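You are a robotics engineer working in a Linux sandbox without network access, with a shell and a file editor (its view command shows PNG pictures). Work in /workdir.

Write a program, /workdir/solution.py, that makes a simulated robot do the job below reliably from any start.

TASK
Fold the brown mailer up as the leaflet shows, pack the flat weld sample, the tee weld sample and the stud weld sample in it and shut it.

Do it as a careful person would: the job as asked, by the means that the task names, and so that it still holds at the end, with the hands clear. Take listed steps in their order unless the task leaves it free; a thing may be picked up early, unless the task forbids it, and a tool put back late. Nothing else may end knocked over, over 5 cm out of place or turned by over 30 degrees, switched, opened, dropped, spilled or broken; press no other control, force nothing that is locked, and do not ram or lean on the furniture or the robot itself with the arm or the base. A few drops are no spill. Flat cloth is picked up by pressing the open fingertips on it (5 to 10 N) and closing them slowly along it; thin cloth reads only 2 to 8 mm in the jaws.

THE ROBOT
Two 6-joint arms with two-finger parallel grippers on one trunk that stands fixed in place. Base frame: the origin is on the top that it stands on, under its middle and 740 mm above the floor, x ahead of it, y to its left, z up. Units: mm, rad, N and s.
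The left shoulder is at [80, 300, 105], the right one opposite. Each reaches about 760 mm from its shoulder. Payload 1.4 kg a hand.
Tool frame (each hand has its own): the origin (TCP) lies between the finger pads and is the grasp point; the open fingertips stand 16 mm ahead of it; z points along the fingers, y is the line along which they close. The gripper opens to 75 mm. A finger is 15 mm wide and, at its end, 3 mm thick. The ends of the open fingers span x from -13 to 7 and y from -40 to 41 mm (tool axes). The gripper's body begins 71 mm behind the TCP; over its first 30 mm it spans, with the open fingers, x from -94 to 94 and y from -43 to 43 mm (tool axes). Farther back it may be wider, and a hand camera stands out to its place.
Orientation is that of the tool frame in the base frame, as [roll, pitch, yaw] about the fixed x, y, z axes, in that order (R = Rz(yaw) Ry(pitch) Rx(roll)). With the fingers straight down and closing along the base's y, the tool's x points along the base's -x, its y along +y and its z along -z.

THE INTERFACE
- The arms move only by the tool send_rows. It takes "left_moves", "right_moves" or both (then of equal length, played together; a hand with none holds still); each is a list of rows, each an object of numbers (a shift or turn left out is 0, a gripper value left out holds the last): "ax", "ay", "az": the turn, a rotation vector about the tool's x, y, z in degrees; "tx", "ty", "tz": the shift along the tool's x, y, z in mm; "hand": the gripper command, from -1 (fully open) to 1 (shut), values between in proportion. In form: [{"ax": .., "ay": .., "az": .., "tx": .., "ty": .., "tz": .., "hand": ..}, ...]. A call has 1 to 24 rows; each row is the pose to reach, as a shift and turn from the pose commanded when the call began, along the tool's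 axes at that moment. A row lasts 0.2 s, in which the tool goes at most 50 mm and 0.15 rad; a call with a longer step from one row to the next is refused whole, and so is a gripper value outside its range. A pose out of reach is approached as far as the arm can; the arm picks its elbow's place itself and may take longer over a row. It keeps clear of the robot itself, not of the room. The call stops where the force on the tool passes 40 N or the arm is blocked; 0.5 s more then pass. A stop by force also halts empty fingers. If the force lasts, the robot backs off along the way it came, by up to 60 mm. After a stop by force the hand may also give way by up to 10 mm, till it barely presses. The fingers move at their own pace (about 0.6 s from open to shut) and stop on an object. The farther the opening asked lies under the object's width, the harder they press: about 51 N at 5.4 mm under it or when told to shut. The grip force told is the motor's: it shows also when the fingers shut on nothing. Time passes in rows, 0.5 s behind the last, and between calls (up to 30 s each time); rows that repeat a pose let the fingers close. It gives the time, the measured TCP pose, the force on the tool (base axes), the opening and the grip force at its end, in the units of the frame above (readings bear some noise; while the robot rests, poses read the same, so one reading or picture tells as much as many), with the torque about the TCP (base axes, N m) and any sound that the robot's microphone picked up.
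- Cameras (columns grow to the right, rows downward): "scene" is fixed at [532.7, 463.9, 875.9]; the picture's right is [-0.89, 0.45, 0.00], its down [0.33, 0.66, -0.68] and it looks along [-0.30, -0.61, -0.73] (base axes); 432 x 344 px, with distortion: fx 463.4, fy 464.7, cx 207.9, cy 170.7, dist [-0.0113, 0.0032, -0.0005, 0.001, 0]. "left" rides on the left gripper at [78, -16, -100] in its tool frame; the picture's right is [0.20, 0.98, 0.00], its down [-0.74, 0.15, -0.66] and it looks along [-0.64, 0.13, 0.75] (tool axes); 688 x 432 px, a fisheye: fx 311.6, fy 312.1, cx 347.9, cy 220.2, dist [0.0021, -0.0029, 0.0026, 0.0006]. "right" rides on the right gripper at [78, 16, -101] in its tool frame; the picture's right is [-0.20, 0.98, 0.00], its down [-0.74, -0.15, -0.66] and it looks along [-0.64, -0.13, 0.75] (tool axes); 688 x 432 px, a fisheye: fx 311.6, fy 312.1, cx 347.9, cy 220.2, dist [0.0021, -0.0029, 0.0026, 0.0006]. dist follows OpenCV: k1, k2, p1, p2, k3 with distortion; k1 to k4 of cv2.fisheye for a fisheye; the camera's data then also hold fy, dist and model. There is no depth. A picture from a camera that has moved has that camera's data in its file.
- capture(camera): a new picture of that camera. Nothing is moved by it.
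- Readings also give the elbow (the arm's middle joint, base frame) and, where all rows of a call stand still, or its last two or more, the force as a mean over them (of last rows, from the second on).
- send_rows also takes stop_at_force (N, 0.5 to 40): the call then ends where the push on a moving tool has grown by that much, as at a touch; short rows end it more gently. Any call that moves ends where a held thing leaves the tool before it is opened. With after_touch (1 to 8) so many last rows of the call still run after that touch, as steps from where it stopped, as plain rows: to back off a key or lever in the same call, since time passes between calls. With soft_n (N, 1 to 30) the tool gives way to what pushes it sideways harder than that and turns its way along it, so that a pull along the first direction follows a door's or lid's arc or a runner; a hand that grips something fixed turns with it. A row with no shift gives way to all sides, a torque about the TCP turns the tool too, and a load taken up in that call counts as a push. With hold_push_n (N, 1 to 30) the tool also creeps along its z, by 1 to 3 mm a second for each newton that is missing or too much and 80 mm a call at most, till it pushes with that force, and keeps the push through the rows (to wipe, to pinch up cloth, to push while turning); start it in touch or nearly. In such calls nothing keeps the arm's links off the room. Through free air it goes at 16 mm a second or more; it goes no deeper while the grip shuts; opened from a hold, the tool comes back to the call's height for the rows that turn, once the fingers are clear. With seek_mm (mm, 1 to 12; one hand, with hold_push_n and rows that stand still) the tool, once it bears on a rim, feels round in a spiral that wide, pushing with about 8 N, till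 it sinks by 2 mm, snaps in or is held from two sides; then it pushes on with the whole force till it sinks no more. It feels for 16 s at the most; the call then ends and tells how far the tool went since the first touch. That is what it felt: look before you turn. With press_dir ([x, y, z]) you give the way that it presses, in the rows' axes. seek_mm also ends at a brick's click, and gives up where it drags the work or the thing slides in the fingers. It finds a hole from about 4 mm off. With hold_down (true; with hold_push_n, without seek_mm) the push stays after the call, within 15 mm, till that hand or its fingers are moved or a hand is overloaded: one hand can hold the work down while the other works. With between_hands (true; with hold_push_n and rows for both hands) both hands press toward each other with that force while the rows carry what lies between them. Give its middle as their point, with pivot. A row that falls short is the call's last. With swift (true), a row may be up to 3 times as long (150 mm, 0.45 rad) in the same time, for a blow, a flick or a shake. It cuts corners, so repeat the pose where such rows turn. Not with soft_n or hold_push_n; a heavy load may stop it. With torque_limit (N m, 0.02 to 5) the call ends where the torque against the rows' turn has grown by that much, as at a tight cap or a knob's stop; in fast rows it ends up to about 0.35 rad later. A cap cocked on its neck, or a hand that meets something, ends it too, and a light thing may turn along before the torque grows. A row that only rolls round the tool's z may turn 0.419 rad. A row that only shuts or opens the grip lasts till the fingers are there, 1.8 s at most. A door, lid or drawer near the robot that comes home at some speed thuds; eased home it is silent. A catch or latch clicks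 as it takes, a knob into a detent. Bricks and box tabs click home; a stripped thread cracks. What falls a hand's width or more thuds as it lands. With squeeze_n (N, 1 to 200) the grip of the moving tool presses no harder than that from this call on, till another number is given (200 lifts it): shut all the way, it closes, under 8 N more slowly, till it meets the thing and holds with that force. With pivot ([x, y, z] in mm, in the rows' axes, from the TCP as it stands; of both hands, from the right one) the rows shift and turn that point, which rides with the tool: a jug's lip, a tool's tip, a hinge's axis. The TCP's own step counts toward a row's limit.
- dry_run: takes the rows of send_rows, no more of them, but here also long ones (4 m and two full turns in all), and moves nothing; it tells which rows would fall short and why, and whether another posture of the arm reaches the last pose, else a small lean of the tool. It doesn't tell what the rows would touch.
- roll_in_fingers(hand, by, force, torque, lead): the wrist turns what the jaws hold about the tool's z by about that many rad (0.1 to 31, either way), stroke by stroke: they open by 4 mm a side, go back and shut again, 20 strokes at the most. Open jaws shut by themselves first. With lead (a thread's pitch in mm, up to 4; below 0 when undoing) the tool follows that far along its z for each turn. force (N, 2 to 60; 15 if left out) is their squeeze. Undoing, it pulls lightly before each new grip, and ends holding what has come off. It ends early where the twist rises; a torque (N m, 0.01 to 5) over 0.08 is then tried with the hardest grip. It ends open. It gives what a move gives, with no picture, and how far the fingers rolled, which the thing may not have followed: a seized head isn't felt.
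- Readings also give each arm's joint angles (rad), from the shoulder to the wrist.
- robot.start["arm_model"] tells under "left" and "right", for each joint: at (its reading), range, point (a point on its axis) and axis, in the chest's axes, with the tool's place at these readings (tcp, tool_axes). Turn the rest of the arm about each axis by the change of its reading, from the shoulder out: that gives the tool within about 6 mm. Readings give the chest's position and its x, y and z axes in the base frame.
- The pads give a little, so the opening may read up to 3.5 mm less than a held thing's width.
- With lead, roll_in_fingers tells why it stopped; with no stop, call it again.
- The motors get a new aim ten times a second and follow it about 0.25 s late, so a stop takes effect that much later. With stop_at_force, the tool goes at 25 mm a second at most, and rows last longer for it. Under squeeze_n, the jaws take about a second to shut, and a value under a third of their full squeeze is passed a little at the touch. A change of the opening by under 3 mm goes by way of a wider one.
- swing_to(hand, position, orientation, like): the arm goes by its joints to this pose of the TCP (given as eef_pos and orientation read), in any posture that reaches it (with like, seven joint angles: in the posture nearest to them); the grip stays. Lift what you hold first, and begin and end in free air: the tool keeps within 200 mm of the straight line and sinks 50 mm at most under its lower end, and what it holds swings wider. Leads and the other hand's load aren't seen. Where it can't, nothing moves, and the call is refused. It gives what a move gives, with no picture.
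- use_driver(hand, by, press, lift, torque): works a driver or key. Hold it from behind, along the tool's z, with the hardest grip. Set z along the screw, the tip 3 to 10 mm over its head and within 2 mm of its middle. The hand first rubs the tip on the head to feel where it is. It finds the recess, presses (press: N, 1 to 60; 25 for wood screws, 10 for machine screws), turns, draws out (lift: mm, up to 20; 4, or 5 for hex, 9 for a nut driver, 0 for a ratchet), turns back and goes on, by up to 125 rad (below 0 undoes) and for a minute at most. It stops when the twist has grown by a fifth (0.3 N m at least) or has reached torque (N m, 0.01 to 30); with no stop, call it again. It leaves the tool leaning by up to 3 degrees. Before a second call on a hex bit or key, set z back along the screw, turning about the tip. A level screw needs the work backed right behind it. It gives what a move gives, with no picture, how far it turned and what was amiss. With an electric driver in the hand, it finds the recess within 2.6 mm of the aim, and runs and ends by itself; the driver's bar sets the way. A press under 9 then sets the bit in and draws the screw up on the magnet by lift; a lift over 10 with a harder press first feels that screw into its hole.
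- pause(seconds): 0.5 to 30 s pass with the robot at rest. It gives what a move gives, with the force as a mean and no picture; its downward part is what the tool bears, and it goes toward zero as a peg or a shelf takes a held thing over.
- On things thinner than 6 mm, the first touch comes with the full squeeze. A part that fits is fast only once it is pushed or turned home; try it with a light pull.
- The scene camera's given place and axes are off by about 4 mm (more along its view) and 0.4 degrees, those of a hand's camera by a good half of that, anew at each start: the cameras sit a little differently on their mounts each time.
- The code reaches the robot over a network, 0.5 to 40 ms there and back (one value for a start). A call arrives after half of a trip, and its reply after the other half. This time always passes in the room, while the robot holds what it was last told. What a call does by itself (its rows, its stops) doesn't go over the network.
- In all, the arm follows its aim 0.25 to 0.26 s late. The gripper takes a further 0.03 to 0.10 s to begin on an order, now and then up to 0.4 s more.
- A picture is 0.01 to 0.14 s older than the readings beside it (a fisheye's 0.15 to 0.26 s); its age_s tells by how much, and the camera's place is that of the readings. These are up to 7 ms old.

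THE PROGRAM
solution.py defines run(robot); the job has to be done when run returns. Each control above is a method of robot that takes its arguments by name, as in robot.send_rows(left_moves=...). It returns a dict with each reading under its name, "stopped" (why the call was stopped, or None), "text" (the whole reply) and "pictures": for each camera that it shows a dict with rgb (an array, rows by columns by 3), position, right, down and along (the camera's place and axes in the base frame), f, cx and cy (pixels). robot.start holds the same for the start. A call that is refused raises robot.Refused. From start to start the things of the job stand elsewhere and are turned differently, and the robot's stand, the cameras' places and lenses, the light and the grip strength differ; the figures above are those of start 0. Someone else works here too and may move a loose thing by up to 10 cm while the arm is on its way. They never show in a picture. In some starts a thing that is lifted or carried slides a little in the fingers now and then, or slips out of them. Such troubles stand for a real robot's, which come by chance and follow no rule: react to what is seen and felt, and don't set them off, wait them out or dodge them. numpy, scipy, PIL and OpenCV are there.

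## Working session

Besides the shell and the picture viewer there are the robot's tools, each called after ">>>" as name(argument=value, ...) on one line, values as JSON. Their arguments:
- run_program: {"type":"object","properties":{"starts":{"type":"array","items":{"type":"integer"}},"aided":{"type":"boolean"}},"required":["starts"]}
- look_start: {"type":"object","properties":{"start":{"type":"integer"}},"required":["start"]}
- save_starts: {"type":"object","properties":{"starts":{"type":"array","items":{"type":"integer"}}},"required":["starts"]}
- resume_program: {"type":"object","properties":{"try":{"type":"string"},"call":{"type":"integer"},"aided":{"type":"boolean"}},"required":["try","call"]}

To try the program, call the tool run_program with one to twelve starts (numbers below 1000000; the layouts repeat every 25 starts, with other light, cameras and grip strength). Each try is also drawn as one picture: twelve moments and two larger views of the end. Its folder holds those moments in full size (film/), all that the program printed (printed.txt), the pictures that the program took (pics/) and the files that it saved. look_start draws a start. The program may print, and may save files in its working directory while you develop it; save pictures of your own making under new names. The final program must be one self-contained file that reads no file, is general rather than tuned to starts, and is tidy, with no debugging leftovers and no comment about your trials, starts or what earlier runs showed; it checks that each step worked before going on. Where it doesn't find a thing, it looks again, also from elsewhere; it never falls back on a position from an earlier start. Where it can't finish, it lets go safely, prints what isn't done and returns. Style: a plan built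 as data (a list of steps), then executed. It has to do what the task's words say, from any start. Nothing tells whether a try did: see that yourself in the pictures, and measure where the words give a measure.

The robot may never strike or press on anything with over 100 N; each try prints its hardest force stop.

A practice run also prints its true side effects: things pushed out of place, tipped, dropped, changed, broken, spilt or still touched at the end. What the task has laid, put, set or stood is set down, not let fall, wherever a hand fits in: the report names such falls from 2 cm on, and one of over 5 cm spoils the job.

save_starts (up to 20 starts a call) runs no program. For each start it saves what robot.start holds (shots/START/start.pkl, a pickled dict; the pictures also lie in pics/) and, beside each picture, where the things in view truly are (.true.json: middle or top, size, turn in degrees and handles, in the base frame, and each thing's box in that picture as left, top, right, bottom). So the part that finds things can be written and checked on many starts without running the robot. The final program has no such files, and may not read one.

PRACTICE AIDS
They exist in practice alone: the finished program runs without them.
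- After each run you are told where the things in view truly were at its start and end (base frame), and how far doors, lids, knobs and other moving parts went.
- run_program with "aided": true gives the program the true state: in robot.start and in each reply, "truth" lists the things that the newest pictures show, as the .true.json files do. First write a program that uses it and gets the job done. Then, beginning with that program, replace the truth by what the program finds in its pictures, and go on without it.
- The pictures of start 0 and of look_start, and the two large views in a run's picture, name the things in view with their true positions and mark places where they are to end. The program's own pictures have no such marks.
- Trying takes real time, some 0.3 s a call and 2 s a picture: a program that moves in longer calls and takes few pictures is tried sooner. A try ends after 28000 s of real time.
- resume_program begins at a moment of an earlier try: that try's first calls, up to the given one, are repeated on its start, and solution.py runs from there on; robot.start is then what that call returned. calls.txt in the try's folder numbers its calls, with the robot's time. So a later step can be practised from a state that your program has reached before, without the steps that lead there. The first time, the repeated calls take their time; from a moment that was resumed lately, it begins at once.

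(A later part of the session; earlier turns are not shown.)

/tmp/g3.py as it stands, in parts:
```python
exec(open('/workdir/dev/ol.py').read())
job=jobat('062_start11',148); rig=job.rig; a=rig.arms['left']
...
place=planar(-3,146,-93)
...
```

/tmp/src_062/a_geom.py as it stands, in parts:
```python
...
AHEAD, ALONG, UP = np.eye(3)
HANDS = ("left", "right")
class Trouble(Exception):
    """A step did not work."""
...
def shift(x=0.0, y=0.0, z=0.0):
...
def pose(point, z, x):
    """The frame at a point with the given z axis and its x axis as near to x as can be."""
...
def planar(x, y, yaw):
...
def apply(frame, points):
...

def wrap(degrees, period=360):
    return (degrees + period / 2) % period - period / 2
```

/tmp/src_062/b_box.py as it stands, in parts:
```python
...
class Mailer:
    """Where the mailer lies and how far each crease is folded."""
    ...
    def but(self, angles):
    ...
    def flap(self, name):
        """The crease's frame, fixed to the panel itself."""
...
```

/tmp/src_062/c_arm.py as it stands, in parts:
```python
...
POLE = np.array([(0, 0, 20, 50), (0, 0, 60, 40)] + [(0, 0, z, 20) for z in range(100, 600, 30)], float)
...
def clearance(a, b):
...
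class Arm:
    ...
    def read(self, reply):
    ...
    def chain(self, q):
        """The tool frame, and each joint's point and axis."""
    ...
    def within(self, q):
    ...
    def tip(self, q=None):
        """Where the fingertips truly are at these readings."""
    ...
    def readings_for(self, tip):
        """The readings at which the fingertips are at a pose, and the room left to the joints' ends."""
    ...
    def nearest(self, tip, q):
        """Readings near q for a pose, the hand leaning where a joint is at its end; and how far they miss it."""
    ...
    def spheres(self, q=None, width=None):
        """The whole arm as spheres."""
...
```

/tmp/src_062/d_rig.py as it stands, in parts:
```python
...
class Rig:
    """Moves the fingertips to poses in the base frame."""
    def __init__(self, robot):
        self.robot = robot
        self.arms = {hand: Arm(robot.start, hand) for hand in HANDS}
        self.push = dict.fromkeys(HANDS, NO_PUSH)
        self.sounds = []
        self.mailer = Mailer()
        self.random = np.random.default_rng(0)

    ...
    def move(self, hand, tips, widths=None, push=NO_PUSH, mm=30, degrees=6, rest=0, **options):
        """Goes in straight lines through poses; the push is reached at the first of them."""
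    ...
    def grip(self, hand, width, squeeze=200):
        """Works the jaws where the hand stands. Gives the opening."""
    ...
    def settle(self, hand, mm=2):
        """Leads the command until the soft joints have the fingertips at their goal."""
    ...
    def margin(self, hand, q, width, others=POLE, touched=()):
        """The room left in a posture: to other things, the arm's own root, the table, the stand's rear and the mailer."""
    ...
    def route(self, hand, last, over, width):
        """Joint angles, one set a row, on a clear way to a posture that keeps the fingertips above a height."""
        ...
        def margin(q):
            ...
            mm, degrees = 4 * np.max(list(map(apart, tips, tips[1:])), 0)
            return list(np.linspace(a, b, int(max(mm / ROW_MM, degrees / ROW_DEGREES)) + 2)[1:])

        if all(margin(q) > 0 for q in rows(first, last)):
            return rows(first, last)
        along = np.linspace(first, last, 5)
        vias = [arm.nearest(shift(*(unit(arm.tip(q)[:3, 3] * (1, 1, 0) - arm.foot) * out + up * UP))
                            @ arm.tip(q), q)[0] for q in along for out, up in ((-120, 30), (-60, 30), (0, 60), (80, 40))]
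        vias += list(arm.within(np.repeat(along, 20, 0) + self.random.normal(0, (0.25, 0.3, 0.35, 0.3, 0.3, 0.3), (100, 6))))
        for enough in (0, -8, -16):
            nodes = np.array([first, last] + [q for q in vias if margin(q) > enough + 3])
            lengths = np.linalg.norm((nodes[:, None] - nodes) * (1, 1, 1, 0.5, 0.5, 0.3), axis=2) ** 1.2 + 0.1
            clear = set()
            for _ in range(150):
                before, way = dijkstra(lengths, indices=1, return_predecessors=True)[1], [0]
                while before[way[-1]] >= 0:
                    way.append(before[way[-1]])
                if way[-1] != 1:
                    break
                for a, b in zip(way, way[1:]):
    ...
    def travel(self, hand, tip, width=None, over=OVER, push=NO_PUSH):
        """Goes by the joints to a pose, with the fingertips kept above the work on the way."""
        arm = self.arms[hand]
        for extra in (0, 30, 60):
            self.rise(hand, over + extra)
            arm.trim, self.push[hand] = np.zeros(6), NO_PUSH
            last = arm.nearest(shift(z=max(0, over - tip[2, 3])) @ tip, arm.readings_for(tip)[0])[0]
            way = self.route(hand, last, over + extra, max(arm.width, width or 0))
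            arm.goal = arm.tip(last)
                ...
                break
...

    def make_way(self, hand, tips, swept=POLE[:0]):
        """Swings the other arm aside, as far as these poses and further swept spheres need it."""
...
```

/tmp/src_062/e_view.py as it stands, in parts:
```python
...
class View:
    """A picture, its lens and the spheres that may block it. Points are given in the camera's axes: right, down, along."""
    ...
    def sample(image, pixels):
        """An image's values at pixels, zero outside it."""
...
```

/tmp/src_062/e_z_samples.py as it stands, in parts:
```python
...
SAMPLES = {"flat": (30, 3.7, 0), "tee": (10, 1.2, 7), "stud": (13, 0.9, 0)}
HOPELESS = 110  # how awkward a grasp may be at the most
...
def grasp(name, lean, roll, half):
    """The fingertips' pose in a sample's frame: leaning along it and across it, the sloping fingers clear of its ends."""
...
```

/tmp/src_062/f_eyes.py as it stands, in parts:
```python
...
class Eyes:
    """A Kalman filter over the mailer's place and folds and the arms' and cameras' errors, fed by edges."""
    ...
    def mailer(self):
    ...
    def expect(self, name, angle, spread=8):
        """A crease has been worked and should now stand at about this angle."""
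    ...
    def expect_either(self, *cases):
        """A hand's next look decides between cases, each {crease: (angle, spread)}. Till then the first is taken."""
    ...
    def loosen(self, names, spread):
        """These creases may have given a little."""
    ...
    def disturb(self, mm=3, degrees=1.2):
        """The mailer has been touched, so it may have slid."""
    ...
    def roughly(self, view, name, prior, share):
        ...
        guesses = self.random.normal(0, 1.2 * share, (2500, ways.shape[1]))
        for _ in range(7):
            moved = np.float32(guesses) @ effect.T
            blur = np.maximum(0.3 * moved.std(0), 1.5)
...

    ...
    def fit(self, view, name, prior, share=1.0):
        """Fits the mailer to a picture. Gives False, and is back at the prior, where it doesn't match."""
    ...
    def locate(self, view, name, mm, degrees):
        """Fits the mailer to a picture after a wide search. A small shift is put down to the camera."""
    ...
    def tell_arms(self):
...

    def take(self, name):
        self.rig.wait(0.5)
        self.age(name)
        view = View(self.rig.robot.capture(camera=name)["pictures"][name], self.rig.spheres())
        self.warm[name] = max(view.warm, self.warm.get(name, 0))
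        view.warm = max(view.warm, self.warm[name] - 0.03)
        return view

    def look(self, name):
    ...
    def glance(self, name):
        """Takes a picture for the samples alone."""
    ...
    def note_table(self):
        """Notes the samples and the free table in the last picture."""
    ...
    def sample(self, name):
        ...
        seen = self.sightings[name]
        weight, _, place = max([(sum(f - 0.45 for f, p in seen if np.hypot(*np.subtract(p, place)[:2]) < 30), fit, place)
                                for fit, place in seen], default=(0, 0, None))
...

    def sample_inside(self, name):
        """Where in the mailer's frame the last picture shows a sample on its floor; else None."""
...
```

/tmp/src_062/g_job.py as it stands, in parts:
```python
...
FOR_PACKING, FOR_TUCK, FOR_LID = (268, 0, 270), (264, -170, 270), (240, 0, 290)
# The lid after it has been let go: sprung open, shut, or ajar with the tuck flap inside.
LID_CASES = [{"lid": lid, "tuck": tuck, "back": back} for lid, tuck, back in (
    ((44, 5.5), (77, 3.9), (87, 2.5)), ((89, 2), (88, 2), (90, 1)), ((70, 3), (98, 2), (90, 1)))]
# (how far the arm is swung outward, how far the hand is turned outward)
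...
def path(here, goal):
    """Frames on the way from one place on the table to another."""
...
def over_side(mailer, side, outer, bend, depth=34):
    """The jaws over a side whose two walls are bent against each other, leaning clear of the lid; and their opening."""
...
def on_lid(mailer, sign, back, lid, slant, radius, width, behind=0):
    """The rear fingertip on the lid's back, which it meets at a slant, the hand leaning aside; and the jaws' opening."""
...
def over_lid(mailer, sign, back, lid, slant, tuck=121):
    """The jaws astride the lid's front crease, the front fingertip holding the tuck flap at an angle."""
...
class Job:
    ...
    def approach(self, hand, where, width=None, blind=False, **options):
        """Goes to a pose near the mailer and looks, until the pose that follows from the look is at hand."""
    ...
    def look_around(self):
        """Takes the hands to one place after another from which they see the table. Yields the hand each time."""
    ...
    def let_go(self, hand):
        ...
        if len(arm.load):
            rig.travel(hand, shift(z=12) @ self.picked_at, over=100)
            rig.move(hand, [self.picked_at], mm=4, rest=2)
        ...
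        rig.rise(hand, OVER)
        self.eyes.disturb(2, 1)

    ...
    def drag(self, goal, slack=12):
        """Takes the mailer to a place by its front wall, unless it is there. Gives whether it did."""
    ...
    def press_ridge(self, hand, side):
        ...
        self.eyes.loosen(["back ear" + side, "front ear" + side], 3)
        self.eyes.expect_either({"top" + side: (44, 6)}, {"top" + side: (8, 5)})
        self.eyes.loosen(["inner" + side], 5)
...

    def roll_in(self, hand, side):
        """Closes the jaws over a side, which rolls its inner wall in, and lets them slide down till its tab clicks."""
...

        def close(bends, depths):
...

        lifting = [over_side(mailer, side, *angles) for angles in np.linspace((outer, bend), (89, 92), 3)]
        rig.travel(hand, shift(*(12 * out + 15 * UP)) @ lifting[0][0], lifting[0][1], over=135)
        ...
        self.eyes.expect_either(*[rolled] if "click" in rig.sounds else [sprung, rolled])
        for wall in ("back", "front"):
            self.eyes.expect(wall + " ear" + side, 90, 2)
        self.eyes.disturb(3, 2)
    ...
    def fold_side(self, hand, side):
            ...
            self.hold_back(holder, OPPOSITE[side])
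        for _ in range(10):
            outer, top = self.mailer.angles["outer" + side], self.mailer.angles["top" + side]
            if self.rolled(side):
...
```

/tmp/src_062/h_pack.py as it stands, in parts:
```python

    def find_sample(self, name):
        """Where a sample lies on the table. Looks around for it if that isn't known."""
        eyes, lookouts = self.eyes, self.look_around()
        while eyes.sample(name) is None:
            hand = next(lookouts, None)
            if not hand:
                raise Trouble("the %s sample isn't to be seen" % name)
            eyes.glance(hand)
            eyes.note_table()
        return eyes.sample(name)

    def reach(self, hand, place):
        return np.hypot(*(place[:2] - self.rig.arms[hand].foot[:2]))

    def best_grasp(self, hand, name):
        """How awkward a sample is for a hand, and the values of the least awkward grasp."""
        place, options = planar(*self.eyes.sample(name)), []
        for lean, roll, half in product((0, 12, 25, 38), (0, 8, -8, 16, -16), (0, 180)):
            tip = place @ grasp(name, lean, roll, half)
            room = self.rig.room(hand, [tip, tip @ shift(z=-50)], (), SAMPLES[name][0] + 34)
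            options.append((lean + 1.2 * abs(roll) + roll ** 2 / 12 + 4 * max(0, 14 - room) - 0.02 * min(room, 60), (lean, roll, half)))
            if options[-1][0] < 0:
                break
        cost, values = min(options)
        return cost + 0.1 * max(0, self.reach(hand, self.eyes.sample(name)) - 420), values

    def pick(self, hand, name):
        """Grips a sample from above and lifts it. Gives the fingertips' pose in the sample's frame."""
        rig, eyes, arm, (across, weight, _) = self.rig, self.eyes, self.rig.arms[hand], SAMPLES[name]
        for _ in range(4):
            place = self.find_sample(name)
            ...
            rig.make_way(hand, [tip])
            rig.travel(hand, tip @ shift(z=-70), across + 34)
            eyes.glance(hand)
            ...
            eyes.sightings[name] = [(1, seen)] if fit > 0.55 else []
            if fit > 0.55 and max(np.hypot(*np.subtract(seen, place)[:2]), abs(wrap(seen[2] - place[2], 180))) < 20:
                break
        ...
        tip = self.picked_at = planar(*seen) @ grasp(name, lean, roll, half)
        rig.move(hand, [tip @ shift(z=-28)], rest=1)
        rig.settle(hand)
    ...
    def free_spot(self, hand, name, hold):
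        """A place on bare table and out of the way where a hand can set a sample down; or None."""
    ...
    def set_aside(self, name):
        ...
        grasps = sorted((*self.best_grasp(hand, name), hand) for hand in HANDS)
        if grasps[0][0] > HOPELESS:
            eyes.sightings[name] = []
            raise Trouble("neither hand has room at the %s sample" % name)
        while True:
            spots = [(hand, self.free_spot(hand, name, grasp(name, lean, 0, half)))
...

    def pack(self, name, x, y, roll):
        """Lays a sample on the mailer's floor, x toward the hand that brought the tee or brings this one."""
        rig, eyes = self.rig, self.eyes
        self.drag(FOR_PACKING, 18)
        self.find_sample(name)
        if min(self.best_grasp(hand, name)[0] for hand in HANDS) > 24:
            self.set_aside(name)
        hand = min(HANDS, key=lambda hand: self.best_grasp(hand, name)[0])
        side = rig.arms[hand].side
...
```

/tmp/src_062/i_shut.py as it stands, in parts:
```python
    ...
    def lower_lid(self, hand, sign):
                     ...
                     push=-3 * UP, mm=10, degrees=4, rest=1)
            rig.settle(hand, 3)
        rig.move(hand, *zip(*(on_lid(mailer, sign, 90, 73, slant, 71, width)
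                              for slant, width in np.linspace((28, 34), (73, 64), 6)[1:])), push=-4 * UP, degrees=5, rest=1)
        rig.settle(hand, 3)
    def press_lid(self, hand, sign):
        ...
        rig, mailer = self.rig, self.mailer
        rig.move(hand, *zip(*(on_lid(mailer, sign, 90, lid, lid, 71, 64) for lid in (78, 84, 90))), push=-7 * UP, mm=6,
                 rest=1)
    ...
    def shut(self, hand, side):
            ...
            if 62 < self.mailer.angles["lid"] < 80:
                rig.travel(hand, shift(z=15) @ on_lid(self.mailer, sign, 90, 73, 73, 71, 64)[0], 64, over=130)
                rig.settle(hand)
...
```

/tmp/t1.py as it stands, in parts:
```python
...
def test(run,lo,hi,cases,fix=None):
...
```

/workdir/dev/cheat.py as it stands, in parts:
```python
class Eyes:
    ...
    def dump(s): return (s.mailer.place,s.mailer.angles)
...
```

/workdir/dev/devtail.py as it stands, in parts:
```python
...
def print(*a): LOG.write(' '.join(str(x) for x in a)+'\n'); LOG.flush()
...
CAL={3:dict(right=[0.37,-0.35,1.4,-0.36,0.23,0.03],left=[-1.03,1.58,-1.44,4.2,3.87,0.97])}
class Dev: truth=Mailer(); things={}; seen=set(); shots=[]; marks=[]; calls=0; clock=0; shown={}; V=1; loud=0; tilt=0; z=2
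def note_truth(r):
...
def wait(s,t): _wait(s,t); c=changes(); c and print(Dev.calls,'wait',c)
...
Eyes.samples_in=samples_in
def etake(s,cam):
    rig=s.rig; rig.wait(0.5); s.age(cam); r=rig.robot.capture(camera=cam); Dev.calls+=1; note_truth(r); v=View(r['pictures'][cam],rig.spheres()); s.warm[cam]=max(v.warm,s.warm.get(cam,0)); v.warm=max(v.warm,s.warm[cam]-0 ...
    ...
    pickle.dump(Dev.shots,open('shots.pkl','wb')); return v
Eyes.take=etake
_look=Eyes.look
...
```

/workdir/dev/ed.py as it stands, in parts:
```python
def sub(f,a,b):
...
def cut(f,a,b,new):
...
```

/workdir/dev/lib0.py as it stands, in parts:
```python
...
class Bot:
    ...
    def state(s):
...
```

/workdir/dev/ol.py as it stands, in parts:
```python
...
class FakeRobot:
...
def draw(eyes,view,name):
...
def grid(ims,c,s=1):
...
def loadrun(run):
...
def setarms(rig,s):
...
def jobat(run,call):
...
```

```bash
cd /workdir; cat > /tmp/ed1.py <<'EOF'
import sys; sys.path.insert(0,'/workdir/dev')
from ed import *
sub('f_eyes.py','''        self.warm[name] = max(view.warm, self.warm.get(name, 0))
        view.warm = max(view.warm, self.warm[name] - 0.03)
        return view
''','''        if name not in self.warm or self.mailer.angles["front"] < 5:
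            self.warm[name] = max(view.warm, self.warm.get(name, 0))
        view.warm = np.clip(view.warm, self.warm[name] - 0.03, self.warm[name])
        return view
''')
sub('f_eyes.py','''    def take(self, name):
''','''    def take(self, name):
        """A new picture. The table's colour in it is held near what that camera showed while the mailer lay flat."""
''')
cut('g_job.py','''        self.eyes.expect_either({"top" + side: (44, 6)}''','''        self.eyes.disturb(2, 1)''','''        self.eyes.expect("top" + side, 44, 4.1)
        self.eyes.loosen(["inner" + side], 4)
''')
cut('g_job.py','''        lifting = [over_side(''','''        for wall in ("back", "front"):
            self.eyes.expect(wall + " ear"''','''        lifting = [over_side(mailer, side, *angles) for angles in np.linspace((outer, min(bend, 90)), (89, 92), 3)]
        rig.travel(hand, shift(*(12 * out + 15 * UP)) @ lifting[0][0], lifting[0][1], over=135)
        rig.settle(hand)
        rig.move(hand, *zip(*lifting), mm=10, rest=1)
        close((100, 110, 120), (35, 41, 47))
        jammed, depth = True, 50
        for squeeze in (7, 5, 10, 7, 12, 5):
            if jammed:
                close([134], depth)
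                rig.settle(hand)
            close((143, 151, 158, 165, 170, 174) if jammed else [174], depth)
            jammed = not self.stroke(hand, squeeze)
            depth = 55 if jammed else 50
            if "click" in rig.sounds:
                break
        close((172, 150, 130), (50, 45, 34))
        rig.move(hand, [arm.goal @ shift(z=-65)])
        cases = [dict(zip(("outer" + side, "top" + side, "inner" + side), case)) for case in SIDE_CASES]
        self.eyes.expect_either(*cases[-1:] if "click" in rig.sounds else cases)
''')
sub('g_job.py','''    def roll_in(self, hand, side):''','''    def stroke(self, hand, squeeze):
        """Slides the lightly shut jaws down a side, which draws its inner wall down. Gives whether its walls have met."""
        rig, arm = self.rig, self.rig.arms[hand]
        if rig.grip(hand, 0, squeeze) < 11.5:
            rig.move(hand, [shift(z=-6) @ arm.goal], push=-21 * UP, mm=2, rest=2)
        met = rig.grip(hand, 0) < 14
        rig.wait(4 if met else 0.5)
        rig.move(hand, [arm.tip()])
        rig.grip(hand, arm.width + 6)
        return met

    def roll_in(self, hand, side):''')
sub('g_job.py','''# The lid after it has been let go: sprung open, shut, or ajar with the tuck flap inside.
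LID_CASES = [{"lid": lid, "tuck": tuck, "back": back} for lid, tuck, back in (
    ((44, 5.5), (77, 3.9), (87, 2.5)),''','''# A side's outer wall, top and inner wall after they have been let go: sprung open, standing but loose, or rolled in.
SIDE_CASES = ((52, 4.1), (48, 3), (66, 8)), ((88, 2), (62, 3), (74, 7)), ((90, 1), (79, 2), (101, 2))
# The lid after it has been let go: sprung open, shut, or ajar with the tuck flap inside.
LID_CASES = [{"lid": lid, "tuck": tuck, "back": back} for lid, tuck, back in (
    ((40, 9), (74, 5.5), (86, 3)),''')
sub('g_job.py','''        for _ in range(10):
            outer, top''','''        for _ in range(7):
            outer, top''')
cut('i_shut.py','''        rig.move(hand, *zip(*(on_lid(mailer, sign, 90, 73, slant, 71, width)''','''        rig.settle(hand, 3)

    def press_lid''','''        upright = zip(np.linspace(37, 73, 5), np.linspace(72, 78, 5), (32, 34, 38, 44, 52))
        rig.move(hand, *zip(*(on_lid(mailer, sign, 90, 73, *values) for values in upright)), push=-4 * UP, degrees=5, rest=1)
''')
sub('i_shut.py','lid, lid, 71, 64)','lid, lid, 76, 64)')
sub('i_shut.py','90, 73, 73, 71, 64)','90, 73, 73, 76, 64)')
sub('h_pack.py','rig.travel(hand, tip @ shift(z=-70), across + 34)','rig.travel(hand, tip @ shift(z=-70), 70)')
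sub('h_pack.py','rig.move(hand, [tip @ shift(z=-28)], rest=1)','rig.move(hand, [tip @ shift(z=-28)], across + 34, rest=1)')
s=open('/workdir/dev/devtail.py').read()
a=s.index('def etake'); b=s.index('Eyes.take=etake')
s=s[:a]+'''_etake=Eyes.take
def etake(s,cam):
    rig=s.rig; real=rig.robot; got=[]
    class Spy:
        def __getattr__(_,k): return getattr(real,k)
        def capture(_,**k): got.append(real.capture(**k)); return got[0]
    rig.robot=Spy()
    try: v=_etake(s,cam)
    finally: rig.robot=real
    r=got[0]; Dev.calls+=1; note_truth(r)
    Dev.shots.append(dict(call=Dev.calls,cam=cam,pic={k:v for k,v in r['pictures'][cam].items() if k!='rgb'},q={h:a.joints.copy() for h,a in rig.arms.items()},w={h:a.width for h,a in rig.arms.items()},truth=(Dev.truth.place.copy(),dict(Dev.truth.angles)),seen=set(Dev.seen),things=dict(Dev.things),prior=(s.state.copy(),s.doubt.copy()),cases=list(s.cases),warm=v.warm))
    pickle.dump(Dev.shots,open('shots.pkl','wb'))
    if Dev.clock>Dev.cap: raise SystemError('time cap')
    return v
'''+s[b:]
s=s.replace('class Dev: ','class Dev: cap=1950; ')
open('/workdir/dev/devtail.py','w').write(s)
EOF
python3 /tmp/ed1.py; cat /tmp/t1.py; dev/L 062 11 0 400 | grep -vE "^[0-9]+ (samples|wait)" | head -60 | cut -c1-150; cat /tmp/g3.py
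```

```text
exec(open('/workdir/dev/ol.py').read())
def test(run,lo,hi,cases,fix=None):
    n,S=loadrun(run); rig=Rig(FakeRobot(n)); eyes=Eyes(rig); base=None
    for s in S:
        if not lo<=s['call']<=hi: continue
        setarms(rig,s); st,db=s['prior']
        if base is None or not fix: base=(st.copy(),db.copy())
        out=[]
        for case in cases:
            eyes.state,eyes.doubt=base[0].copy(),base[1].copy()
            if fix: eyes.state[:2]=s['truth'][0][:2]+(3,-2); eyes.state[2]=s['truth'][0][2]+1; eyes.disturb(1,1)
            for k,v in case.items(): eyes.expect(k,*v)
            eyes.tell_arms(); v=View(s['pic'],rig.spheres())
            ok=eyes.fit(v,s['cam'],eyes.state.copy()); m=eyes.mailer
            out.append('%s%d(%s)'%('' if ok else 'x',eyes.support,','.join('%d'%m.angles[k] for k in case)))
        print(s['call'],s['cam'],[round(s['truth'][1][k]) for k in cases[0]],'  '.join(out))
C=[{'lid':(44,5.5),'tuck':(77,3.9),'back':(87,2.5)},{'lid':(89,3),'tuck':(88,2),'back':(90,1)},{'lid':(73,3),'tuck':(97,2),'back':(90,1)}]
test('061_start3',1013,1050,C,1)
test('059_start15',770,780,C,1)
for side,lo,hi in(('-',856,882),('+',910,977),('-',844,846),('+',898,900)):
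    test('061_start3',lo,hi,[{'wing'+side:(a,sp),'lid':(0,3),'back':(83,2)} for a,sp in((92,2.5),(75,2.5),(52,3),(15,6))])
== 2 0 find the mailer t=1
5 look r s184 d 0,-2,0 
8 look r s234 d 0,-1,0 
11 look r s283 d 1,0,0 
== 11 1 aim the right hand t=16
15 look l s292 d 1,1,0 
19 look l s257 d 1,1,0 
22 look l s341 d 0,-1,0 
25 look l s286 d 0,0,0 
== 25 2 aim the left hand t=40
32 r 370,44,32 e -1,0,1 F 0,-1,2 w64.0/0 flat:187,112,9/-73/t0 
33 r 370,44,32 e -1,0,1 F -1,-1,2 w64.0/0 flat:190,107,9/-72/t0 
Trying to clear the flat sample away: the flat sample isn't in the right hand.
TROUBLE recover
38 look s s245 d 0,-1,0 
44 look l s306 d 0,0,0 
48 look r s160 d 0,-1,0 
== 48 recovered t=87
77 r 312,-5,24 e 2,-1,-2 F 3,0,-7 w29.8/58 flat:192,109,23/-71/t0 
78 r 312,-5,32 e 4,-1,-1 F 4,-1,-2 w29.8/58 flat:193,112,33/-71/t1 
79 r 312,-5,48 e 7,-1,-2 F -8,1,-4 w29.8/58 flat:194,114,48/-71/t1 
81 r -298,21,48 e 1,2,-1 F 1,0,0 w0.0/44 flat:241,-485,9/59/t0 STOP stopped in row 11 (right hand): the held thing left the tool; 
Trying to clear the flat sample away: the flat sample isn't in the right hand.
TROUBLE recover
86 look s s204 d 0,-1,0 
91 look l s319 d 0,-1,0 
95 look r s156 d 0,-1,0 
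== 95 recovered t=168
121 r -269,-37,24 e 0,-1,-2 F 0,-1,-7 w29.8/59 flat:240,-486,25/60/t0 
122 r -269,-37,32 e -1,0,-4 F 1,1,-6 w29.8/58 flat:240,-487,32/60/t1 
123 r -269,-37,48 e -2,-1,-4 F -2,1,-6 w29.8/59 flat:240,-488,48/60/t1 
124 r -316,60,48 e 1,0,-1 F 2,1,-6 w29.8/58 flat:139,-529,50/21/t1 
127 r -316,60,14 e 1,-1,1 F 0,-1,0 w29.8/58 flat:140,-529,19/21/t0 
128 r -316,60,4 e 2,0,1 F 0,-1,7 w29.8/58 flat:140,-528,9/20/t0 
== 130 3 clear the flat sample away t=216
139 l 357,-64,24 e -2,-2,-2 F 0,-1,-4 w9.3/58 tee:265,156,26/126/t1 
140 l 357,-64,32 e -2,-3,-3 F 0,0,-5 w9.3/59 tee:265,156,33/126/t1 
141 l 357,-64,48 e -2,-2,-3 F 0,0,-5 w9.3/59 tee:264,156,50/126/t1 
142 l 604,-41,48 e 1,-1,0 F 2,-3,0 w9.3/59 tee:214,407,52/-146/t0 
143 l 604,-41,44 e 0,2,1 F 1,-3,1 w9.3/58 tee:211,404,49/-146/t0 
145 l 604,-41,14 e -1,1,1 F 0,1,2 w9.3/58 tee:212,405,19/-145/t0 
146 l 604,-41,4 e 0,1,1 F 0,0,5 w9.3/59 tee:212,405,9/-145/t0 
== 148 4 clear the tee sample away t=241
169 l 367,190,27 e -4,3,-3 F 4,-2,-2 w12.0/59 stud:-7,140,27/-94/t1 
170 l 367,190,35 e -4,2,-4 F 0,1,-4 w12.0/59 stud:-7,140,34/-94/t1 
171 l 367,190,48 e -3,2,-3 F -1,0,-4 w12.0/59 stud:-7,140,48/-94/t1 
Trying to clear the stud sample away: there is no clear way for the left hand.
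TROUBLE recover
 [('left hand out of reach, approached as far as the arm can', "row 2 (row 2: the arm would meet the robot's body; short by 19.0 m
172 l 367,190,100 e -3,1,-22 F 0,0,-3 w12.0/59 stud:-6,141,81/-94/t1 STOP row 2 (row 2: the arm would meet the robot's body; short
 [('left hand out of reach, approached as far as the arm can', "row 1 (row 1: the arm would meet the robot's body; short by 22.0 m
173 l 367,190,100 e -2,1,-21 F 1,0,-5 w11.9/58 STOP row 1 (row 1: the arm would meet the robot's body; short by 22.0 mm and 0.017 
174 l 367,190,19 e 6,-4,5 F 1,0,2 w12.0/59 stud:-1,150,27/-94/t1 
175 l 367,190,7 e 2,0,2 F 1,0,2 w12.0/58 stud:-4,145,13/-94/t0 
181 look s s237 d 0,-1,0 
Trying to clear the stud sample away: there is no clear way for the left hand.
TROUBLE recover
185 look s s235 d 0,-1,0 
# route l 30 rows margin 9, 1.7s
190 look l s301 d 0,-1,0 
exec(open('/workdir/dev/ol.py').read())
job=jobat('062_start11',148); rig=job.rig; a=rig.arms['left']
print(job.eyes.sample('stud'))
place=planar(-3,146,-93)
for lean, roll, half in product((0, 12, 25, 38), (0, 8, -8, 16, -16), (0, 180)):
    tip=place@grasp('stud',lean,roll,half); out=[]
    for t in (tip,tip@shift(z=-70),shift(z=45)@tip):
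        q,room=a.readings_for(t); sp=a.spheres(q,47)
        d=np.linalg.norm(sp[:,None,:3]-POLE[None,:,:3],axis=2)-sp[:,None,3]-POLE[None,:,3]
        out.append('j%d p%d(%d) s%d r%d'%(100*room+4,d.min(),d.min(1).argmin()-len(sp),clearance(sp[:-13], sp[-5:]) - 15,80 + min(x - radius + 0.35 * z for x, _, z, radius in sp[:-2])))
    print(lean,roll,half,' | '.join(out))
```

```bash
cd /workdir; cat > /tmp/g4.py <<'EOF'
exec(open('/workdir/dev/ol.py').read())
job=jobat('062_start11',148); rig=job.rig; a=rig.arms['left']; eyes=job.eyes
print(eyes.sample('stud'), [job.best_grasp(h,'stud') for h in HANDS])
eyes.sightings['stud']=[(1,(-4,145,-94))]
cost,(lean,roll,half)=job.best_grasp('left','stud'); print(cost,lean,roll,half)
tip=planar(-4,145,-94)@grasp('stud',lean,roll,half); hold=grasp('stud',lean,0,half)
spot=job.free_spot('left','stud',hold); print('spot',spot)
def parts(q,w=12):
    sp=a.spheres(q,w); others=np.vstack([POLE,rig.arms['right'].spheres()])
    return np.round([clearance(sp,POLE),clearance(sp,others), clearance(sp[:-13], sp[-5:]) - 15,10 + min(z - radius for _, _, z, radius in sp[:-1] if radius > 14),80 + min(x - radius + 0.35 * z for x, _, z, radius in sp[:-2])])
a.load = np.array([(x, 0, 11, 16) for x in (-40, -16, 8, 32)], float); a.width=12
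q=a.readings_for(tip)[0]
for z in (4,27,48,80,100):
    t=shift(z=z-tip[2,3])@tip; q,miss=a.nearest(t,q); print(z,np.round(q*57.3),round(miss),parts(q))
t=shift(z=48-tip[2,3])@tip; a.joints=a.nearest(t,a.readings_for(t)[0])[0]; a.commanded=a.chain(a.joints)[0]
goal=shift(z=44)@planar(*spot)@hold; last=a.nearest(goal,a.readings_for(goal)[0])[0]; print('last',np.round(last*57.3),parts(last)); print(np.round(a.range.T*57.3))
for k in np.linspace(0,1,11):
    q=a.joints+(last-a.joints)*k; print(round(k,1),np.round(a.tip(q)[:3,3]),parts(q))
t0=time.time()
try: w=rig.route('left',last,48,12); print(len(w))
except Trouble as e: print(e)
print(time.time()-t0)
EOF
python3 /tmp/g4.py; python3 - <<'EOF'
import glob
print(sorted(glob.glob('/workdir/runs/062_start11/film/*')))
EOF
```

```text
['/workdir/runs/062_start11/film/00_0s.png', '/workdir/runs/062_start11/film/01_21s.png', '/workdir/runs/062_start11/film/02_47s.png', '/workdir/runs/062_start11/film/03_64s.png', '/workdir/runs/062_start11/film/04_89s.png', '/workdir/runs/062_start11/film/05_114s.png', '/workdir/runs/062_start11/film/06_143s.png', '/workdir/runs/062_start11/film/07_176s.png', '/workdir/runs/062_start11/film/08_220s.png', '/workdir/runs/062_start11/film/09_272s.png', '/workdir/runs/062_start11/film/10_323s.png', '/workdir/runs/062_start11/film/11_368s.png']Traceback (most recent call last):
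  File "/tmp/g4.py", line 3, in <module>
    print(eyes.sample('stud'), [job.best_grasp(h,'stud') for h in HANDS])
                                ~~~~~~~~~~~~~~^^^^^^^^^^
  File "<string>", line 1797, in best_grasp
TypeError: __main__.planar() argument after * must be an iterable, not NoneType
```

```bash
cd /workdir; sed -i '3d' /tmp/g4.py; python3 /tmp/g4.py
```

```text
29.521433502637805 0 -8 180
spot (np.float64(289.2247805611015), np.float64(279.8541791680386), np.float64(85.0))
4 [113.  -8. 137.  55.  96.  19.] 0 [19. 19. 10.  3. 41.]
27 [113. -10. 133.  61.  96.  19.] 0 [20. 20. 15. 26. 49.]
48 [113. -12. 129.  66.  96.  19.] 0 [18. 18. 25. 47. 56.]
80 [113. -14. 123.  74.  96.  18.] 0 [18. 18. 33. 72. 68.]
100 [113. -14. 119.  79.  96.  18.] 0 [18. 18. 30. 72. 75.]
last [ -5.  -5. 123.  63.  89.  80.] [210. 210. 109.  47. 168.]
[[-148.  -88.   26.  -88.    2. -118.]
 [ 173.  118.  175.   88.  178.  118.]]
0.0 [ -4. 151.  48.] [18. 18. 25. 47. 56.]
0.1 [ 20. 139.  47.] [-38. -38.  37.  46.  89.]
0.2 [ 47. 129.  47.] [ -1.  -1.  52.  45. 100.]
0.3 [ 78. 124.  47.] [ 59.  59.  67.  45. 117.]
0.4 [110. 124.  47.] [ 94.  94.  72.  45. 143.]
0.5 [145. 130.  47.] [ 92.  92.  76.  45. 160.]
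0.6 [180. 144.  47.] [110. 110.  81.  45. 162.]
0.7 [214. 165.  47.] [149. 149.  87.  46. 164.]
0.8 [244. 194.  47.] [201. 201.  94.  46. 166.]
0.9 [270. 230.  48.] [210. 210. 101.  47. 168.]
1.0 [289. 273.  48.] [210. 210. 109.  47. 168.]
28
0.77762770652771
```

View /workdir/runs/062_start11/film/09_272s.png

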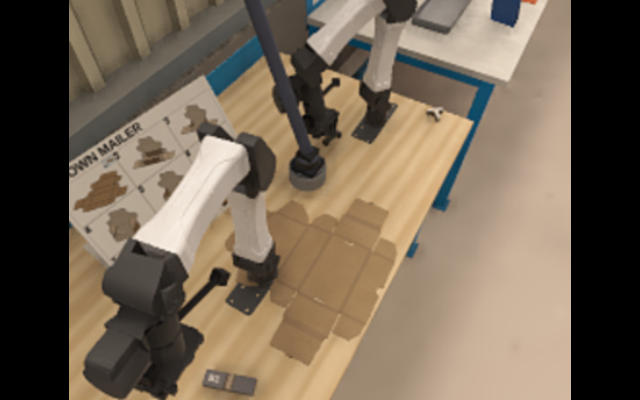

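```bash
cd /workdir; cat > /tmp/ed2.py <<'EOF'
import sys; sys.path.insert(0,'/workdir/dev')
from ed import *
sub('d_rig.py','''        self.sounds = []
''','''        self.came_by = dict.fromkeys(HANDS, [])
        self.sounds = []
''')
sub('d_rig.py','''        vias += list(arm.within(np.repeat(along, 20, 0) + self.random.normal(0, (0.25, 0.3, 0.35, 0.3, 0.3, 0.3), (100, 6))))
        for enough in (0, -8, -16):
            nodes = np.array([first, last] + [q for q in vias if margin(q) > enough + 3])
''','''        vias += self.came_by[hand][::-2][:12]
        for enough in (0, -8, -8, -16, -16):
            scatter = self.random.normal(0, (0.25, 0.3, 0.35, 0.3, 0.3, 0.3), (100, 6))
            scattered = arm.within(np.repeat(along, 20, 0) + scatter)
            nodes = np.array([first, last] + [q for q in chain(vias, scattered) if margin(q) > enough + 3])
''')
sub('d_rig.py','''            way = self.route(hand,''','''            way = self.came_by[hand] = self.route(hand,''')
sub('g_job.py','self.picked_at, over=100)','self.picked_at, over=48)')
cut('h_pack.py','''    def find_sample''','''    def reach(''','''    def find_sample(self, name):
        """Where a sample lies on the table, within reach. Looks around for it if that isn't known."""
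        eyes, lookouts = self.eyes, self.look_around()
        while True:
            place = eyes.sample(name)
            if place is None:
                hand = next(lookouts, None)
                if not hand:
                    raise Trouble("the %s sample isn't to be seen" % name)
                eyes.glance(hand)
                eyes.note_table()
            elif any(self.best_grasp(hand, name)[0] < HOPELESS for hand in HANDS):
                return place
            else:
                eyes.sightings[name] = [seen for seen in eyes.sightings[name] if distance(seen[1], place) > 30]

''')
cut('h_pack.py','''    def reach(''','''    def pick(''','''    def best_grasp(self, hand, name):
        """How awkward a sample is for a hand, and the values of the least awkward grasp."""
        arm, place, options = self.rig.arms[hand], self.eyes.sample(name), []
        for lean, roll, half in product((0, 12, 25, 38), (0, 8, -8, 16, -16), (0, 180)):
            tip = planar(*place) @ grasp(name, lean, roll, half)
            room = self.rig.room(hand, [tip, tip @ shift(z=-50)], (), SAMPLES[name][0] + 34)
            cost = lean + 1.2 * abs(roll) + roll ** 2 / 12 + 4 * max(0, 14 - room) - 0.02 * min(room, 60)
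            if cost < HOPELESS:
                cost += 2 * max(0, 50 - clearance(arm.spheres(arm.readings_for(tip)[0]), POLE[3:]))
            options.append((cost, (lean, roll, half)))
            if cost < 0:
                break
        cost, values = min(options)
        return cost + 0.1 * max(0, distance(place, arm.foot) - 420), values

''')
sub('h_pack.py','max(np.hypot(*np.subtract(seen, place)[:2]), abs','max(distance(seen, place), abs')
sub('h_pack.py','''        if grasps[0][0] > HOPELESS:
            eyes.sightings[name] = []
            raise Trouble("neither hand has room at the %s sample" % name)
''','')
sub('f_eyes.py','if np.hypot(*np.subtract(p, place)[:2]) < 30)','if distance(p, place) < 30)')
sub('a_geom.py','''def wrap(''','''def distance(a, b):
    """Between two places on the table."""
    return np.hypot(a[0] - b[0], a[1] - b[1])


def wrap(''')
sub('h_pack.py','''        self.drag(FOR_PACKING, 18)
        self.find_sample(name)
''','''        self.drag(FOR_PACKING, 18)
        if eyes.sample(name) is None and self.lies_inside(name):
            return
        self.find_sample(name)
''')
sub('h_pack.py','''    def pack(self''','''    def lies_inside(self, name):
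        """Looks into the mailer from both ends for a sample that is no longer on the table."""
        for hand, arm in self.rig.arms.items():
            above = pose((0, -15, 95), -UP, arm.side * AHEAD)
            self.rig.make_way(hand, [self.mailer.frame @ above])
            self.approach(hand, lambda: self.mailer.frame @ above, 60, over=100)
            place = self.eyes.sample_inside(name)
            if place is not None:
                self.eyes.packed[name] = place
                return True
        return False

    def pack(self''')
EOF
python3 /tmp/ed2.py
cat > /tmp/t2.py <<'EOF'
exec(open('/tmp/t1.py').read().split("C=[")[0])
if sys.argv[1]=='a':
    test('062_start1',915,935,LID_CASES)
    test('061_start3',1013,1050,LID_CASES,1)
    test('059_start15',770,780,LID_CASES,1)
else:
  for run,call,side in(('3',514,'-'),('24',531,'-'),('9',601,'-'),('0',514,'-'),('5',493,'-'),('1',676,'+'),('17',648,'+'),('7',593,'+'),('5',606,'+')):
    test('062_start'+run,call,call,[dict(zip(("outer" + side, "top" + side, "inner" + side), case)) for case in SIDE_CASES])
  for run,call,side in(('9',495,'-'),('3',470,'-'),('1',631,'+')):
    test('062_start'+run,call,call,[{'top'+side:(44,4.1),'inner'+side:(33,4.5)}])
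EOF
python3 /tmp/t2.py a > /tmp/t2a.txt & python3 /tmp/t2.py b; wait; cat /tmp/t2a.txt; python3 /tmp/g4.py | head -3
```

```text
514 left [52, 47, 70] 129(52,48,70)  x26(88,62,74)  50(90,79,101)
531 left [89, 66, 70] x52(52,48,66)  167(88,62,74)  114(89,78,101)
601 left [89, 66, 76] x59(52,48,66)  150(88,63,80)  165(90,78,101)
514 left [90, 78, 102] x68(52,48,66)  135(89,61,72)  146(89,78,101)
493 left [90, 77, 102] x48(52,48,66)  94(89,60,68)  106(90,78,101)
676 right [90, 76, 104] 106(51,48,66)  173(89,62,75)  179(90,78,101)
648 right [90, 75, 104] 110(51,48,66)  153(89,62,74)  191(90,79,101)
593 right [90, 76, 104] 101(52,48,66)  188(89,62,78)  174(89,78,101)
606 right [90, 76, 103] 128(52,48,66)  202(89,63,83)  209(90,78,101)
495 left [38, 30] 68(43,33)
470 left [47, 32] 79(45,35)
631 right [46, 40] 82(47,38)
915 scene [25, 66, 84] x-100(40,74,86)  x-129(89,88,90)  x-157(70,98,90)
917 scene [25, 66, 84] x-128(40,74,86)  x-119(89,88,90)  x-90(70,98,90)
921 left [25, 66, 84] x-258(40,74,86)  x-227(89,88,90)  x-203(70,98,90)
925 right [36, 66, 84] x-271(40,74,86)  x-289(89,88,90)  x-323(70,98,90)
928 right [34, 66, 84] x-250(40,74,86)  x-230(89,88,90)  x-237(70,98,90)
931 right [34, 66, 84] x-263(40,74,86)  x-305(89,88,90)  x-289(70,98,90)
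1015 right [39, 83, 89] 85(43,81,87)  x-169(89,88,90)  x-63(70,98,90)
1018 right [37, 76, 89] 53(38,73,86)  x-168(89,88,90)  x-112(70,98,90)
1020 scene [37, 76, 89] 121(39,76,90)  146(86,88,90)  89(70,98,90)
1022 right [37, 76, 89] 37(35,71,86)  x-144(89,88,90)  x-102(70,98,90)
1024 scene [37, 76, 89] 110(42,76,91)  158(86,88,90)  96(70,97,90)
1028 left [49, 75, 89] 115(51,75,87)  x8(89,88,90)  x-36(70,98,90)
1031 left [46, 79, 83] 81(44,80,83)  x-53(89,88,90)  x-30(70,98,90)
1034 left [37, 76, 83] 71(37,73,81)  -14(89,88,90)  x-22(70,98,90)
1037 left [37, 76, 83] 147(37,74,84)  52(88,88,89)  x-5(70,98,90)
1041 right [41, 76, 83] 116(41,75,82)  x-12(89,88,90)  x38(70,98,90)
1044 right [37, 76, 83] 138(32,73,84)  37(88,88,90)  26(69,98,90)
1047 right [37, 76, 83] 145(36,77,82)  132(88,86,90)  x56(70,98,90)
771 right [94, 86, 89] x-121(40,74,86)  109(88,88,90)  71(72,98,90)
774 scene [94, 86, 89] 48(40,74,85)  76(88,88,89)  78(69,98,89)
79.33870350075505 12 -16 180
spot (np.float64(289.2247805611015), np.float64(279.8541791680386), np.float64(85.0))
4 [124. -15. 142.  51. 109.  28.] 0 [42. 42.  8. -3. 10.]
```

```bash
cd /workdir; dev/L 062 1 867 940 150; cat > /tmp/t3.py <<'EOF'
exec(open('/workdir/dev/ol.py').read())
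n,S=loadrun('062_start1'); rig=Rig(FakeRobot(n)); eyes=Eyes(rig); ims=[]
for s in S:
    if not 900<=s['call']<=931 or s['cam']=='scene': continue
    setarms(rig,s); st,db=s['prior']; out=[]
    for case in LID_CASES:
        eyes.state,eyes.doubt=st.copy(),db.copy()
        for k,v in case.items(): eyes.expect(k,*v)
        eyes.tell_arms(); v=View(s['pic'],rig.spheres())
        ok=eyes.fit(v,s['cam'],eyes.state.copy()) or eyes.locate(v,s['cam'],120,30); m=eyes.mailer
        out.append('%s%d(%s) d%s'%('' if ok else 'x',eyes.support,','.join('%d'%m.angles[k] for k in case),np.round(m.place-s['truth'][0])))
        if case is LID_CASES[0]: ims.append(draw(eyes,v,s['cam']))
    print(s['call'],s['cam'],[round(s['truth'][1][k]) for k in LID_CASES[0]],'  '.join(out))
grid(ims,3,0.7)
EOF
python3 /tmp/t3.py
```

```text
== 867 21 fold the second wing t=1508
# route r 27 rows margin 0, 0.8s
873 look r s156 d 0,1,0 front:87/90 tuck:80/73 inner+:93/88 
878 r 23,-52,40 e 0,-1,2 F -6,4,4 w2.4/59 M243,-4,-73 
882 look r s144 d 0,1,0 tuck:80/73 inner+:94/88 
-- 882 lower_lid
883 r 23,-52,205 e -1,-1,0 F 0,1,-3 w50.0/0 
885 r 39,64,214 e 3,-4,0 F 0,-1,1 w48.0/0 
887 look r s83 d 1,1,0 tuck:80/73 inner+:94/88 
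888 r 40,64,214 e 1,-1,-1 F 1,-7,-3 w48.0/0 
889 r 40,64,214 e 0,0,-1 F 0,0,-1 w48.0/0 
890 r 19,55,151 e -2,-2,3 F 1,5,5 w31.2/0 lid=2 tuck=120 
891 r 19,5,128 e -2,5,3 F 0,4,5 w30.2/2 back=91 lid=20 tuck=128 top-=91 inner-=88 
892 r 18,7,128 e -1,4,1 F 1,2,2 w29.0/3 M241,-5,-74 tuck=133 
893 r 18,10,128 e 0,2,0 F 1,0,3 w30.4/1 M239,-6,-75 
894 r 18,-4,103 e 1,-8,-3 F 2,-2,6 w29.4/3 M231,-9,-75 lid=49 tuck=136 stud@-24,-12,13/179/t0 
895 r 18,-4,103 e 1,-5,-3 F 1,1,4 w31.6/1 lid=47 
896 r 18,-4,103 e 1,-4,-3 F 0,0,2 w31.4/1 
897 r 18,-4,103 e 1,-2,-2 F 1,0,4 w31.4/1 tuck=138 
898 r 18,-14,75 e -1,-2,0 F -1,2,4 w31.6/3 lid=68 
899 r 16,-18,87 e 0,25,4 F 0,3,3 w60.8/8 M214,-14,-68 lid=25 tuck=120 flat@11,35,12/-180/t0 tee@37,-10,12/-90/t0 stud@-25,-2,13/173/t0 
900 r 16,-3,87 e 1,11,1 F 3,4,3 w61.6/4 M200,-20,-68 lid=22 tee@38,-16,12/-88/t0 stud@-25,4,13/171/t0 
901 r 16,4,87 e 0,4,0 F 1,7,3 w64.4/4 M193,-22,-67 tuck=118 tee@38,-13,12/-88/t0 
902 r 16,4,87 e 0,4,0 F 2,3,4 w64.4/5 
-- 902 press_lid
903 r 16,1,67 e 0,12,9 F 13,-3,24 w65.2/10 back=84 lid=36 tuck=130 top+=91 inner+=88 
904 r 16,1,67 e 1,12,8 F 11,1,26 w65.2/9 
906 r 20,9,75 e -6,7,10 F 0,7,5 w64.8/7 M183,-23,-63 lid=34 tuck=127 
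908 r 18,16,165 e -2,7,-3 F 0,-3,-1 w63.6/0 M178,-26,-67 lid=15 tuck=66 
908 r 18,16,165 e -2,7,-3 F 0,-3,-1 w63.6/0 
909 wait lid=18
910 look r FAILED s-96 d 66,23,-6 back:87/84 lid:44/18 tuck:77/66 inner+:94/89 top-:93/90 inner-:94/89 
911 r 41,14,204 e 1,5,-5 F -2,-5,-4 w63.6/0 lid=25 
913 look r FAILED s-73 d 66,23,-6 back:87/84 lid:44/25 tuck:77/66 inner+:94/89 top-:93/90 inner-:94/89 
915 look s FAILED s-89 d 66,23,-6 back:87/84 lid:44/25 tuck:77/66 inner+:94/89 top-:93/90 inner-:94/89 
Trying to shut the lid: the mailer isn't where it was.
TROUBLE recover
917 look s FAILED s-66 d 66,23,-6 back:87/84 lid:44/25 tuck:77/66 inner+:94/89 top-:93/90 inner-:94/89 
921 look l s52 d -2,0,-1 back:90/84 lid:89/25 tuck:88/66 inner+:94/89 
923 r 110,39,130 e 4,4,-6 F 5,-3,-4 w74.4/0 M128,33,-82 lid=36 flat@18,36,12/-180/t0 tee:181,-66,12/-155/t0 stud@-16,6,13/167/t0 
925 look r FAILED s-4 d 48,-59,14 back:90/84 lid:89/36 tuck:88/66 inner+:94/89 tee@48,-10,12/-88/t0
926 r 86,133,130 e 5,1,-5 F 4,-4,-2 w74.6/0 lid=34 
928 look r FAILED s-17 d 48,-59,14 back:90/84 lid:89/34 tuck:88/66 inner+:94/89 
931 look r s130 d 0,-3,0 back:90/84 lid:89/34 tuck:87/66 inner+:94/89 inner-:95/89 
== 931 recovered t=1651
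== 931 22 shut the lid t=1651
== 937 23 take the hands away t=1660
910 right [18, 66, 84] x-41(40,74,86) d[ 66.  23. 354.]  x-256(89,88,90) d[ 66.  23. 354.]  x-80(70,98,90) d[ 66.  23. 354.]
913 right [25, 66, 84] x-103(40,74,86) d[ 66.  23. 354.]  x-98(89,88,90) d[ 66.  23. 354.]  x-92(70,98,90) d[ 66.  23. 354.]
921 left [25, 66, 84] x-139(40,74,86) d[ 66.  23. 354.]  93(89,88,89) d[ -2.   1. 359.]  x25(70,98,90) d[ 66.  23. 354.]
925 right [36, 66, 84] 77(38,73,82) d[ -1.  -0. 360.]  x0(89,88,90) d[ 48. -59. 374.]  x-90(70,98,90) d[ 48. -59. 374.]
928 right [34, 66, 84] x-29(40,74,86) d[ 48. -59. 374.]  x-30(89,88,90) d[ 48. -59. 374.]  x-49(70,98,90) d[ 48. -59. 374.]
931 right [34, 66, 84] 114(41,74,86) d[  0.  -2. 360.]  131(88,87,90) d[  0.  -3. 360.]  98(70,97,90) d[ -0.  -3. 360.]
```

View /tmp/m.png

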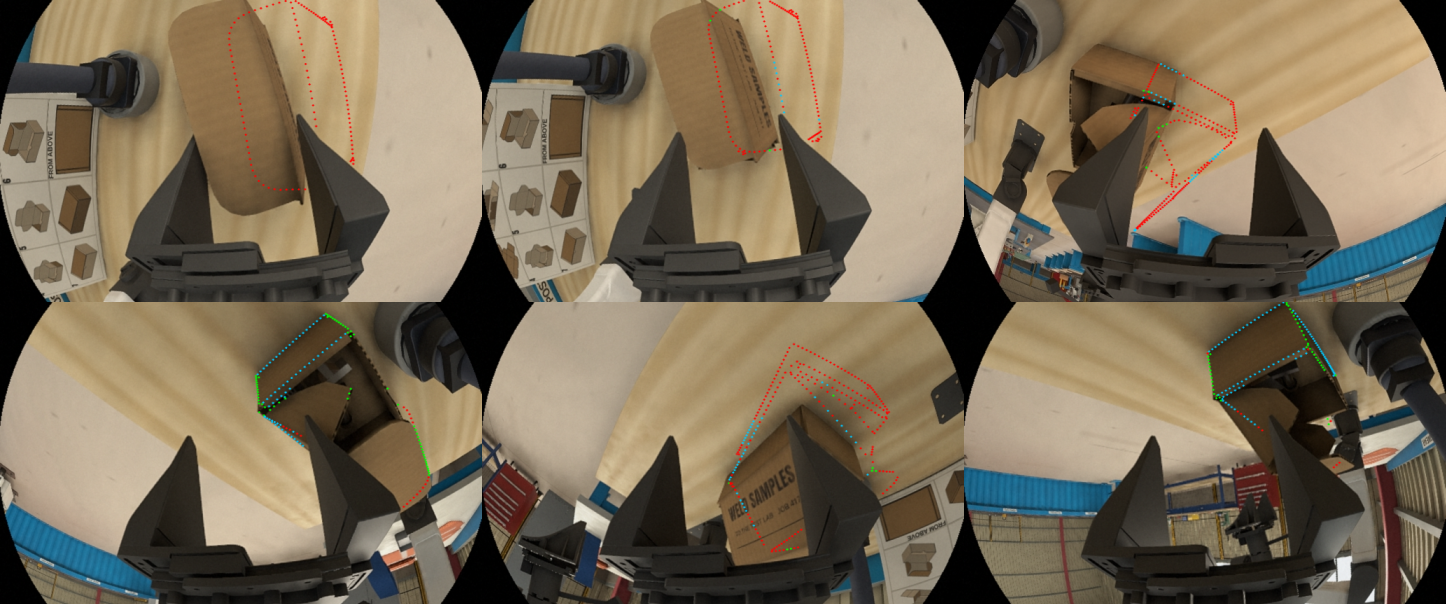

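```bash
cd /workdir; cat > /tmp/g5.py <<'EOF'
exec(open('/workdir/dev/ol.py').read())
m=Mailer((0,0,0),{'front':90}); sign=1
ways=[over_lid(m,sign,90,73,28)]+[on_lid(m,sign,90,73,*v) for v in zip(np.linspace(37,73,5),np.linspace(72,78,5),(32,34,38,44,52))]+[on_lid(m,sign,90,l,l,76,64) for l in (78,84,90)]
im=np.full((700,1000,3),255,np.uint8); P=lambda p:(int(550+5*p[1]),int(680-5*p[2]))
for lid in (73,90):
    b=m.but({'back':90,'lid':lid,'tuck':98 if lid<80 else 88})
    for n,l in(('front',61),('back',61),('lid',99.6),('tuck',56)): cv2.line(im,P(b.flap(n)[:3,3]),P(apply(b.flap(n),(l,0,0))),(40,90,150) if lid<80 else (170,200,230),14)
for k,(tip,w) in enumerate(ways):
    c=(int(255-28*k),0,int(28*k)); out=[]
    for s in(-1,1):
        pts=[apply(tip,(x,s*(w/2+y),z)) for x in(-5.5,5.5) for y,z in((0,-40),(0,0),(3,0),(16,-40))]
        cv2.polylines(im,[np.int32([P(p) for p in pts[:4]])],False,c,1); out.append(np.round(np.array(pts)[[1,2,5,6]][:,1:][np.array(pts)[[1,2,5,6],2].argmin()]))
    print(k,round(w),out)
cv2.imwrite('/tmp/m.png',im)
EOF
python3 /tmp/g5.py
```

```text
0 32 [array([-40.,  60.]), array([-16.,  84.])]
1 32 [array([-45.,  64.]), array([-17.,  85.])]
2 34 [array([-51.,  68.]), array([-18.,  85.])]
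3 38 [array([-59.,  73.]), array([-20.,  86.])]
4 44 [array([-68.,  79.]), array([-21.,  86.])]
5 52 [array([-75.,  87.]), array([-23.,  87.])]
6 64 [array([-87.,  80.]), array([-23.,  80.])]
7 64 [array([-88.,  72.]), array([-24.,  72.])]
8 64 [array([-88.,  64.]), array([-24.,  64.])]
```

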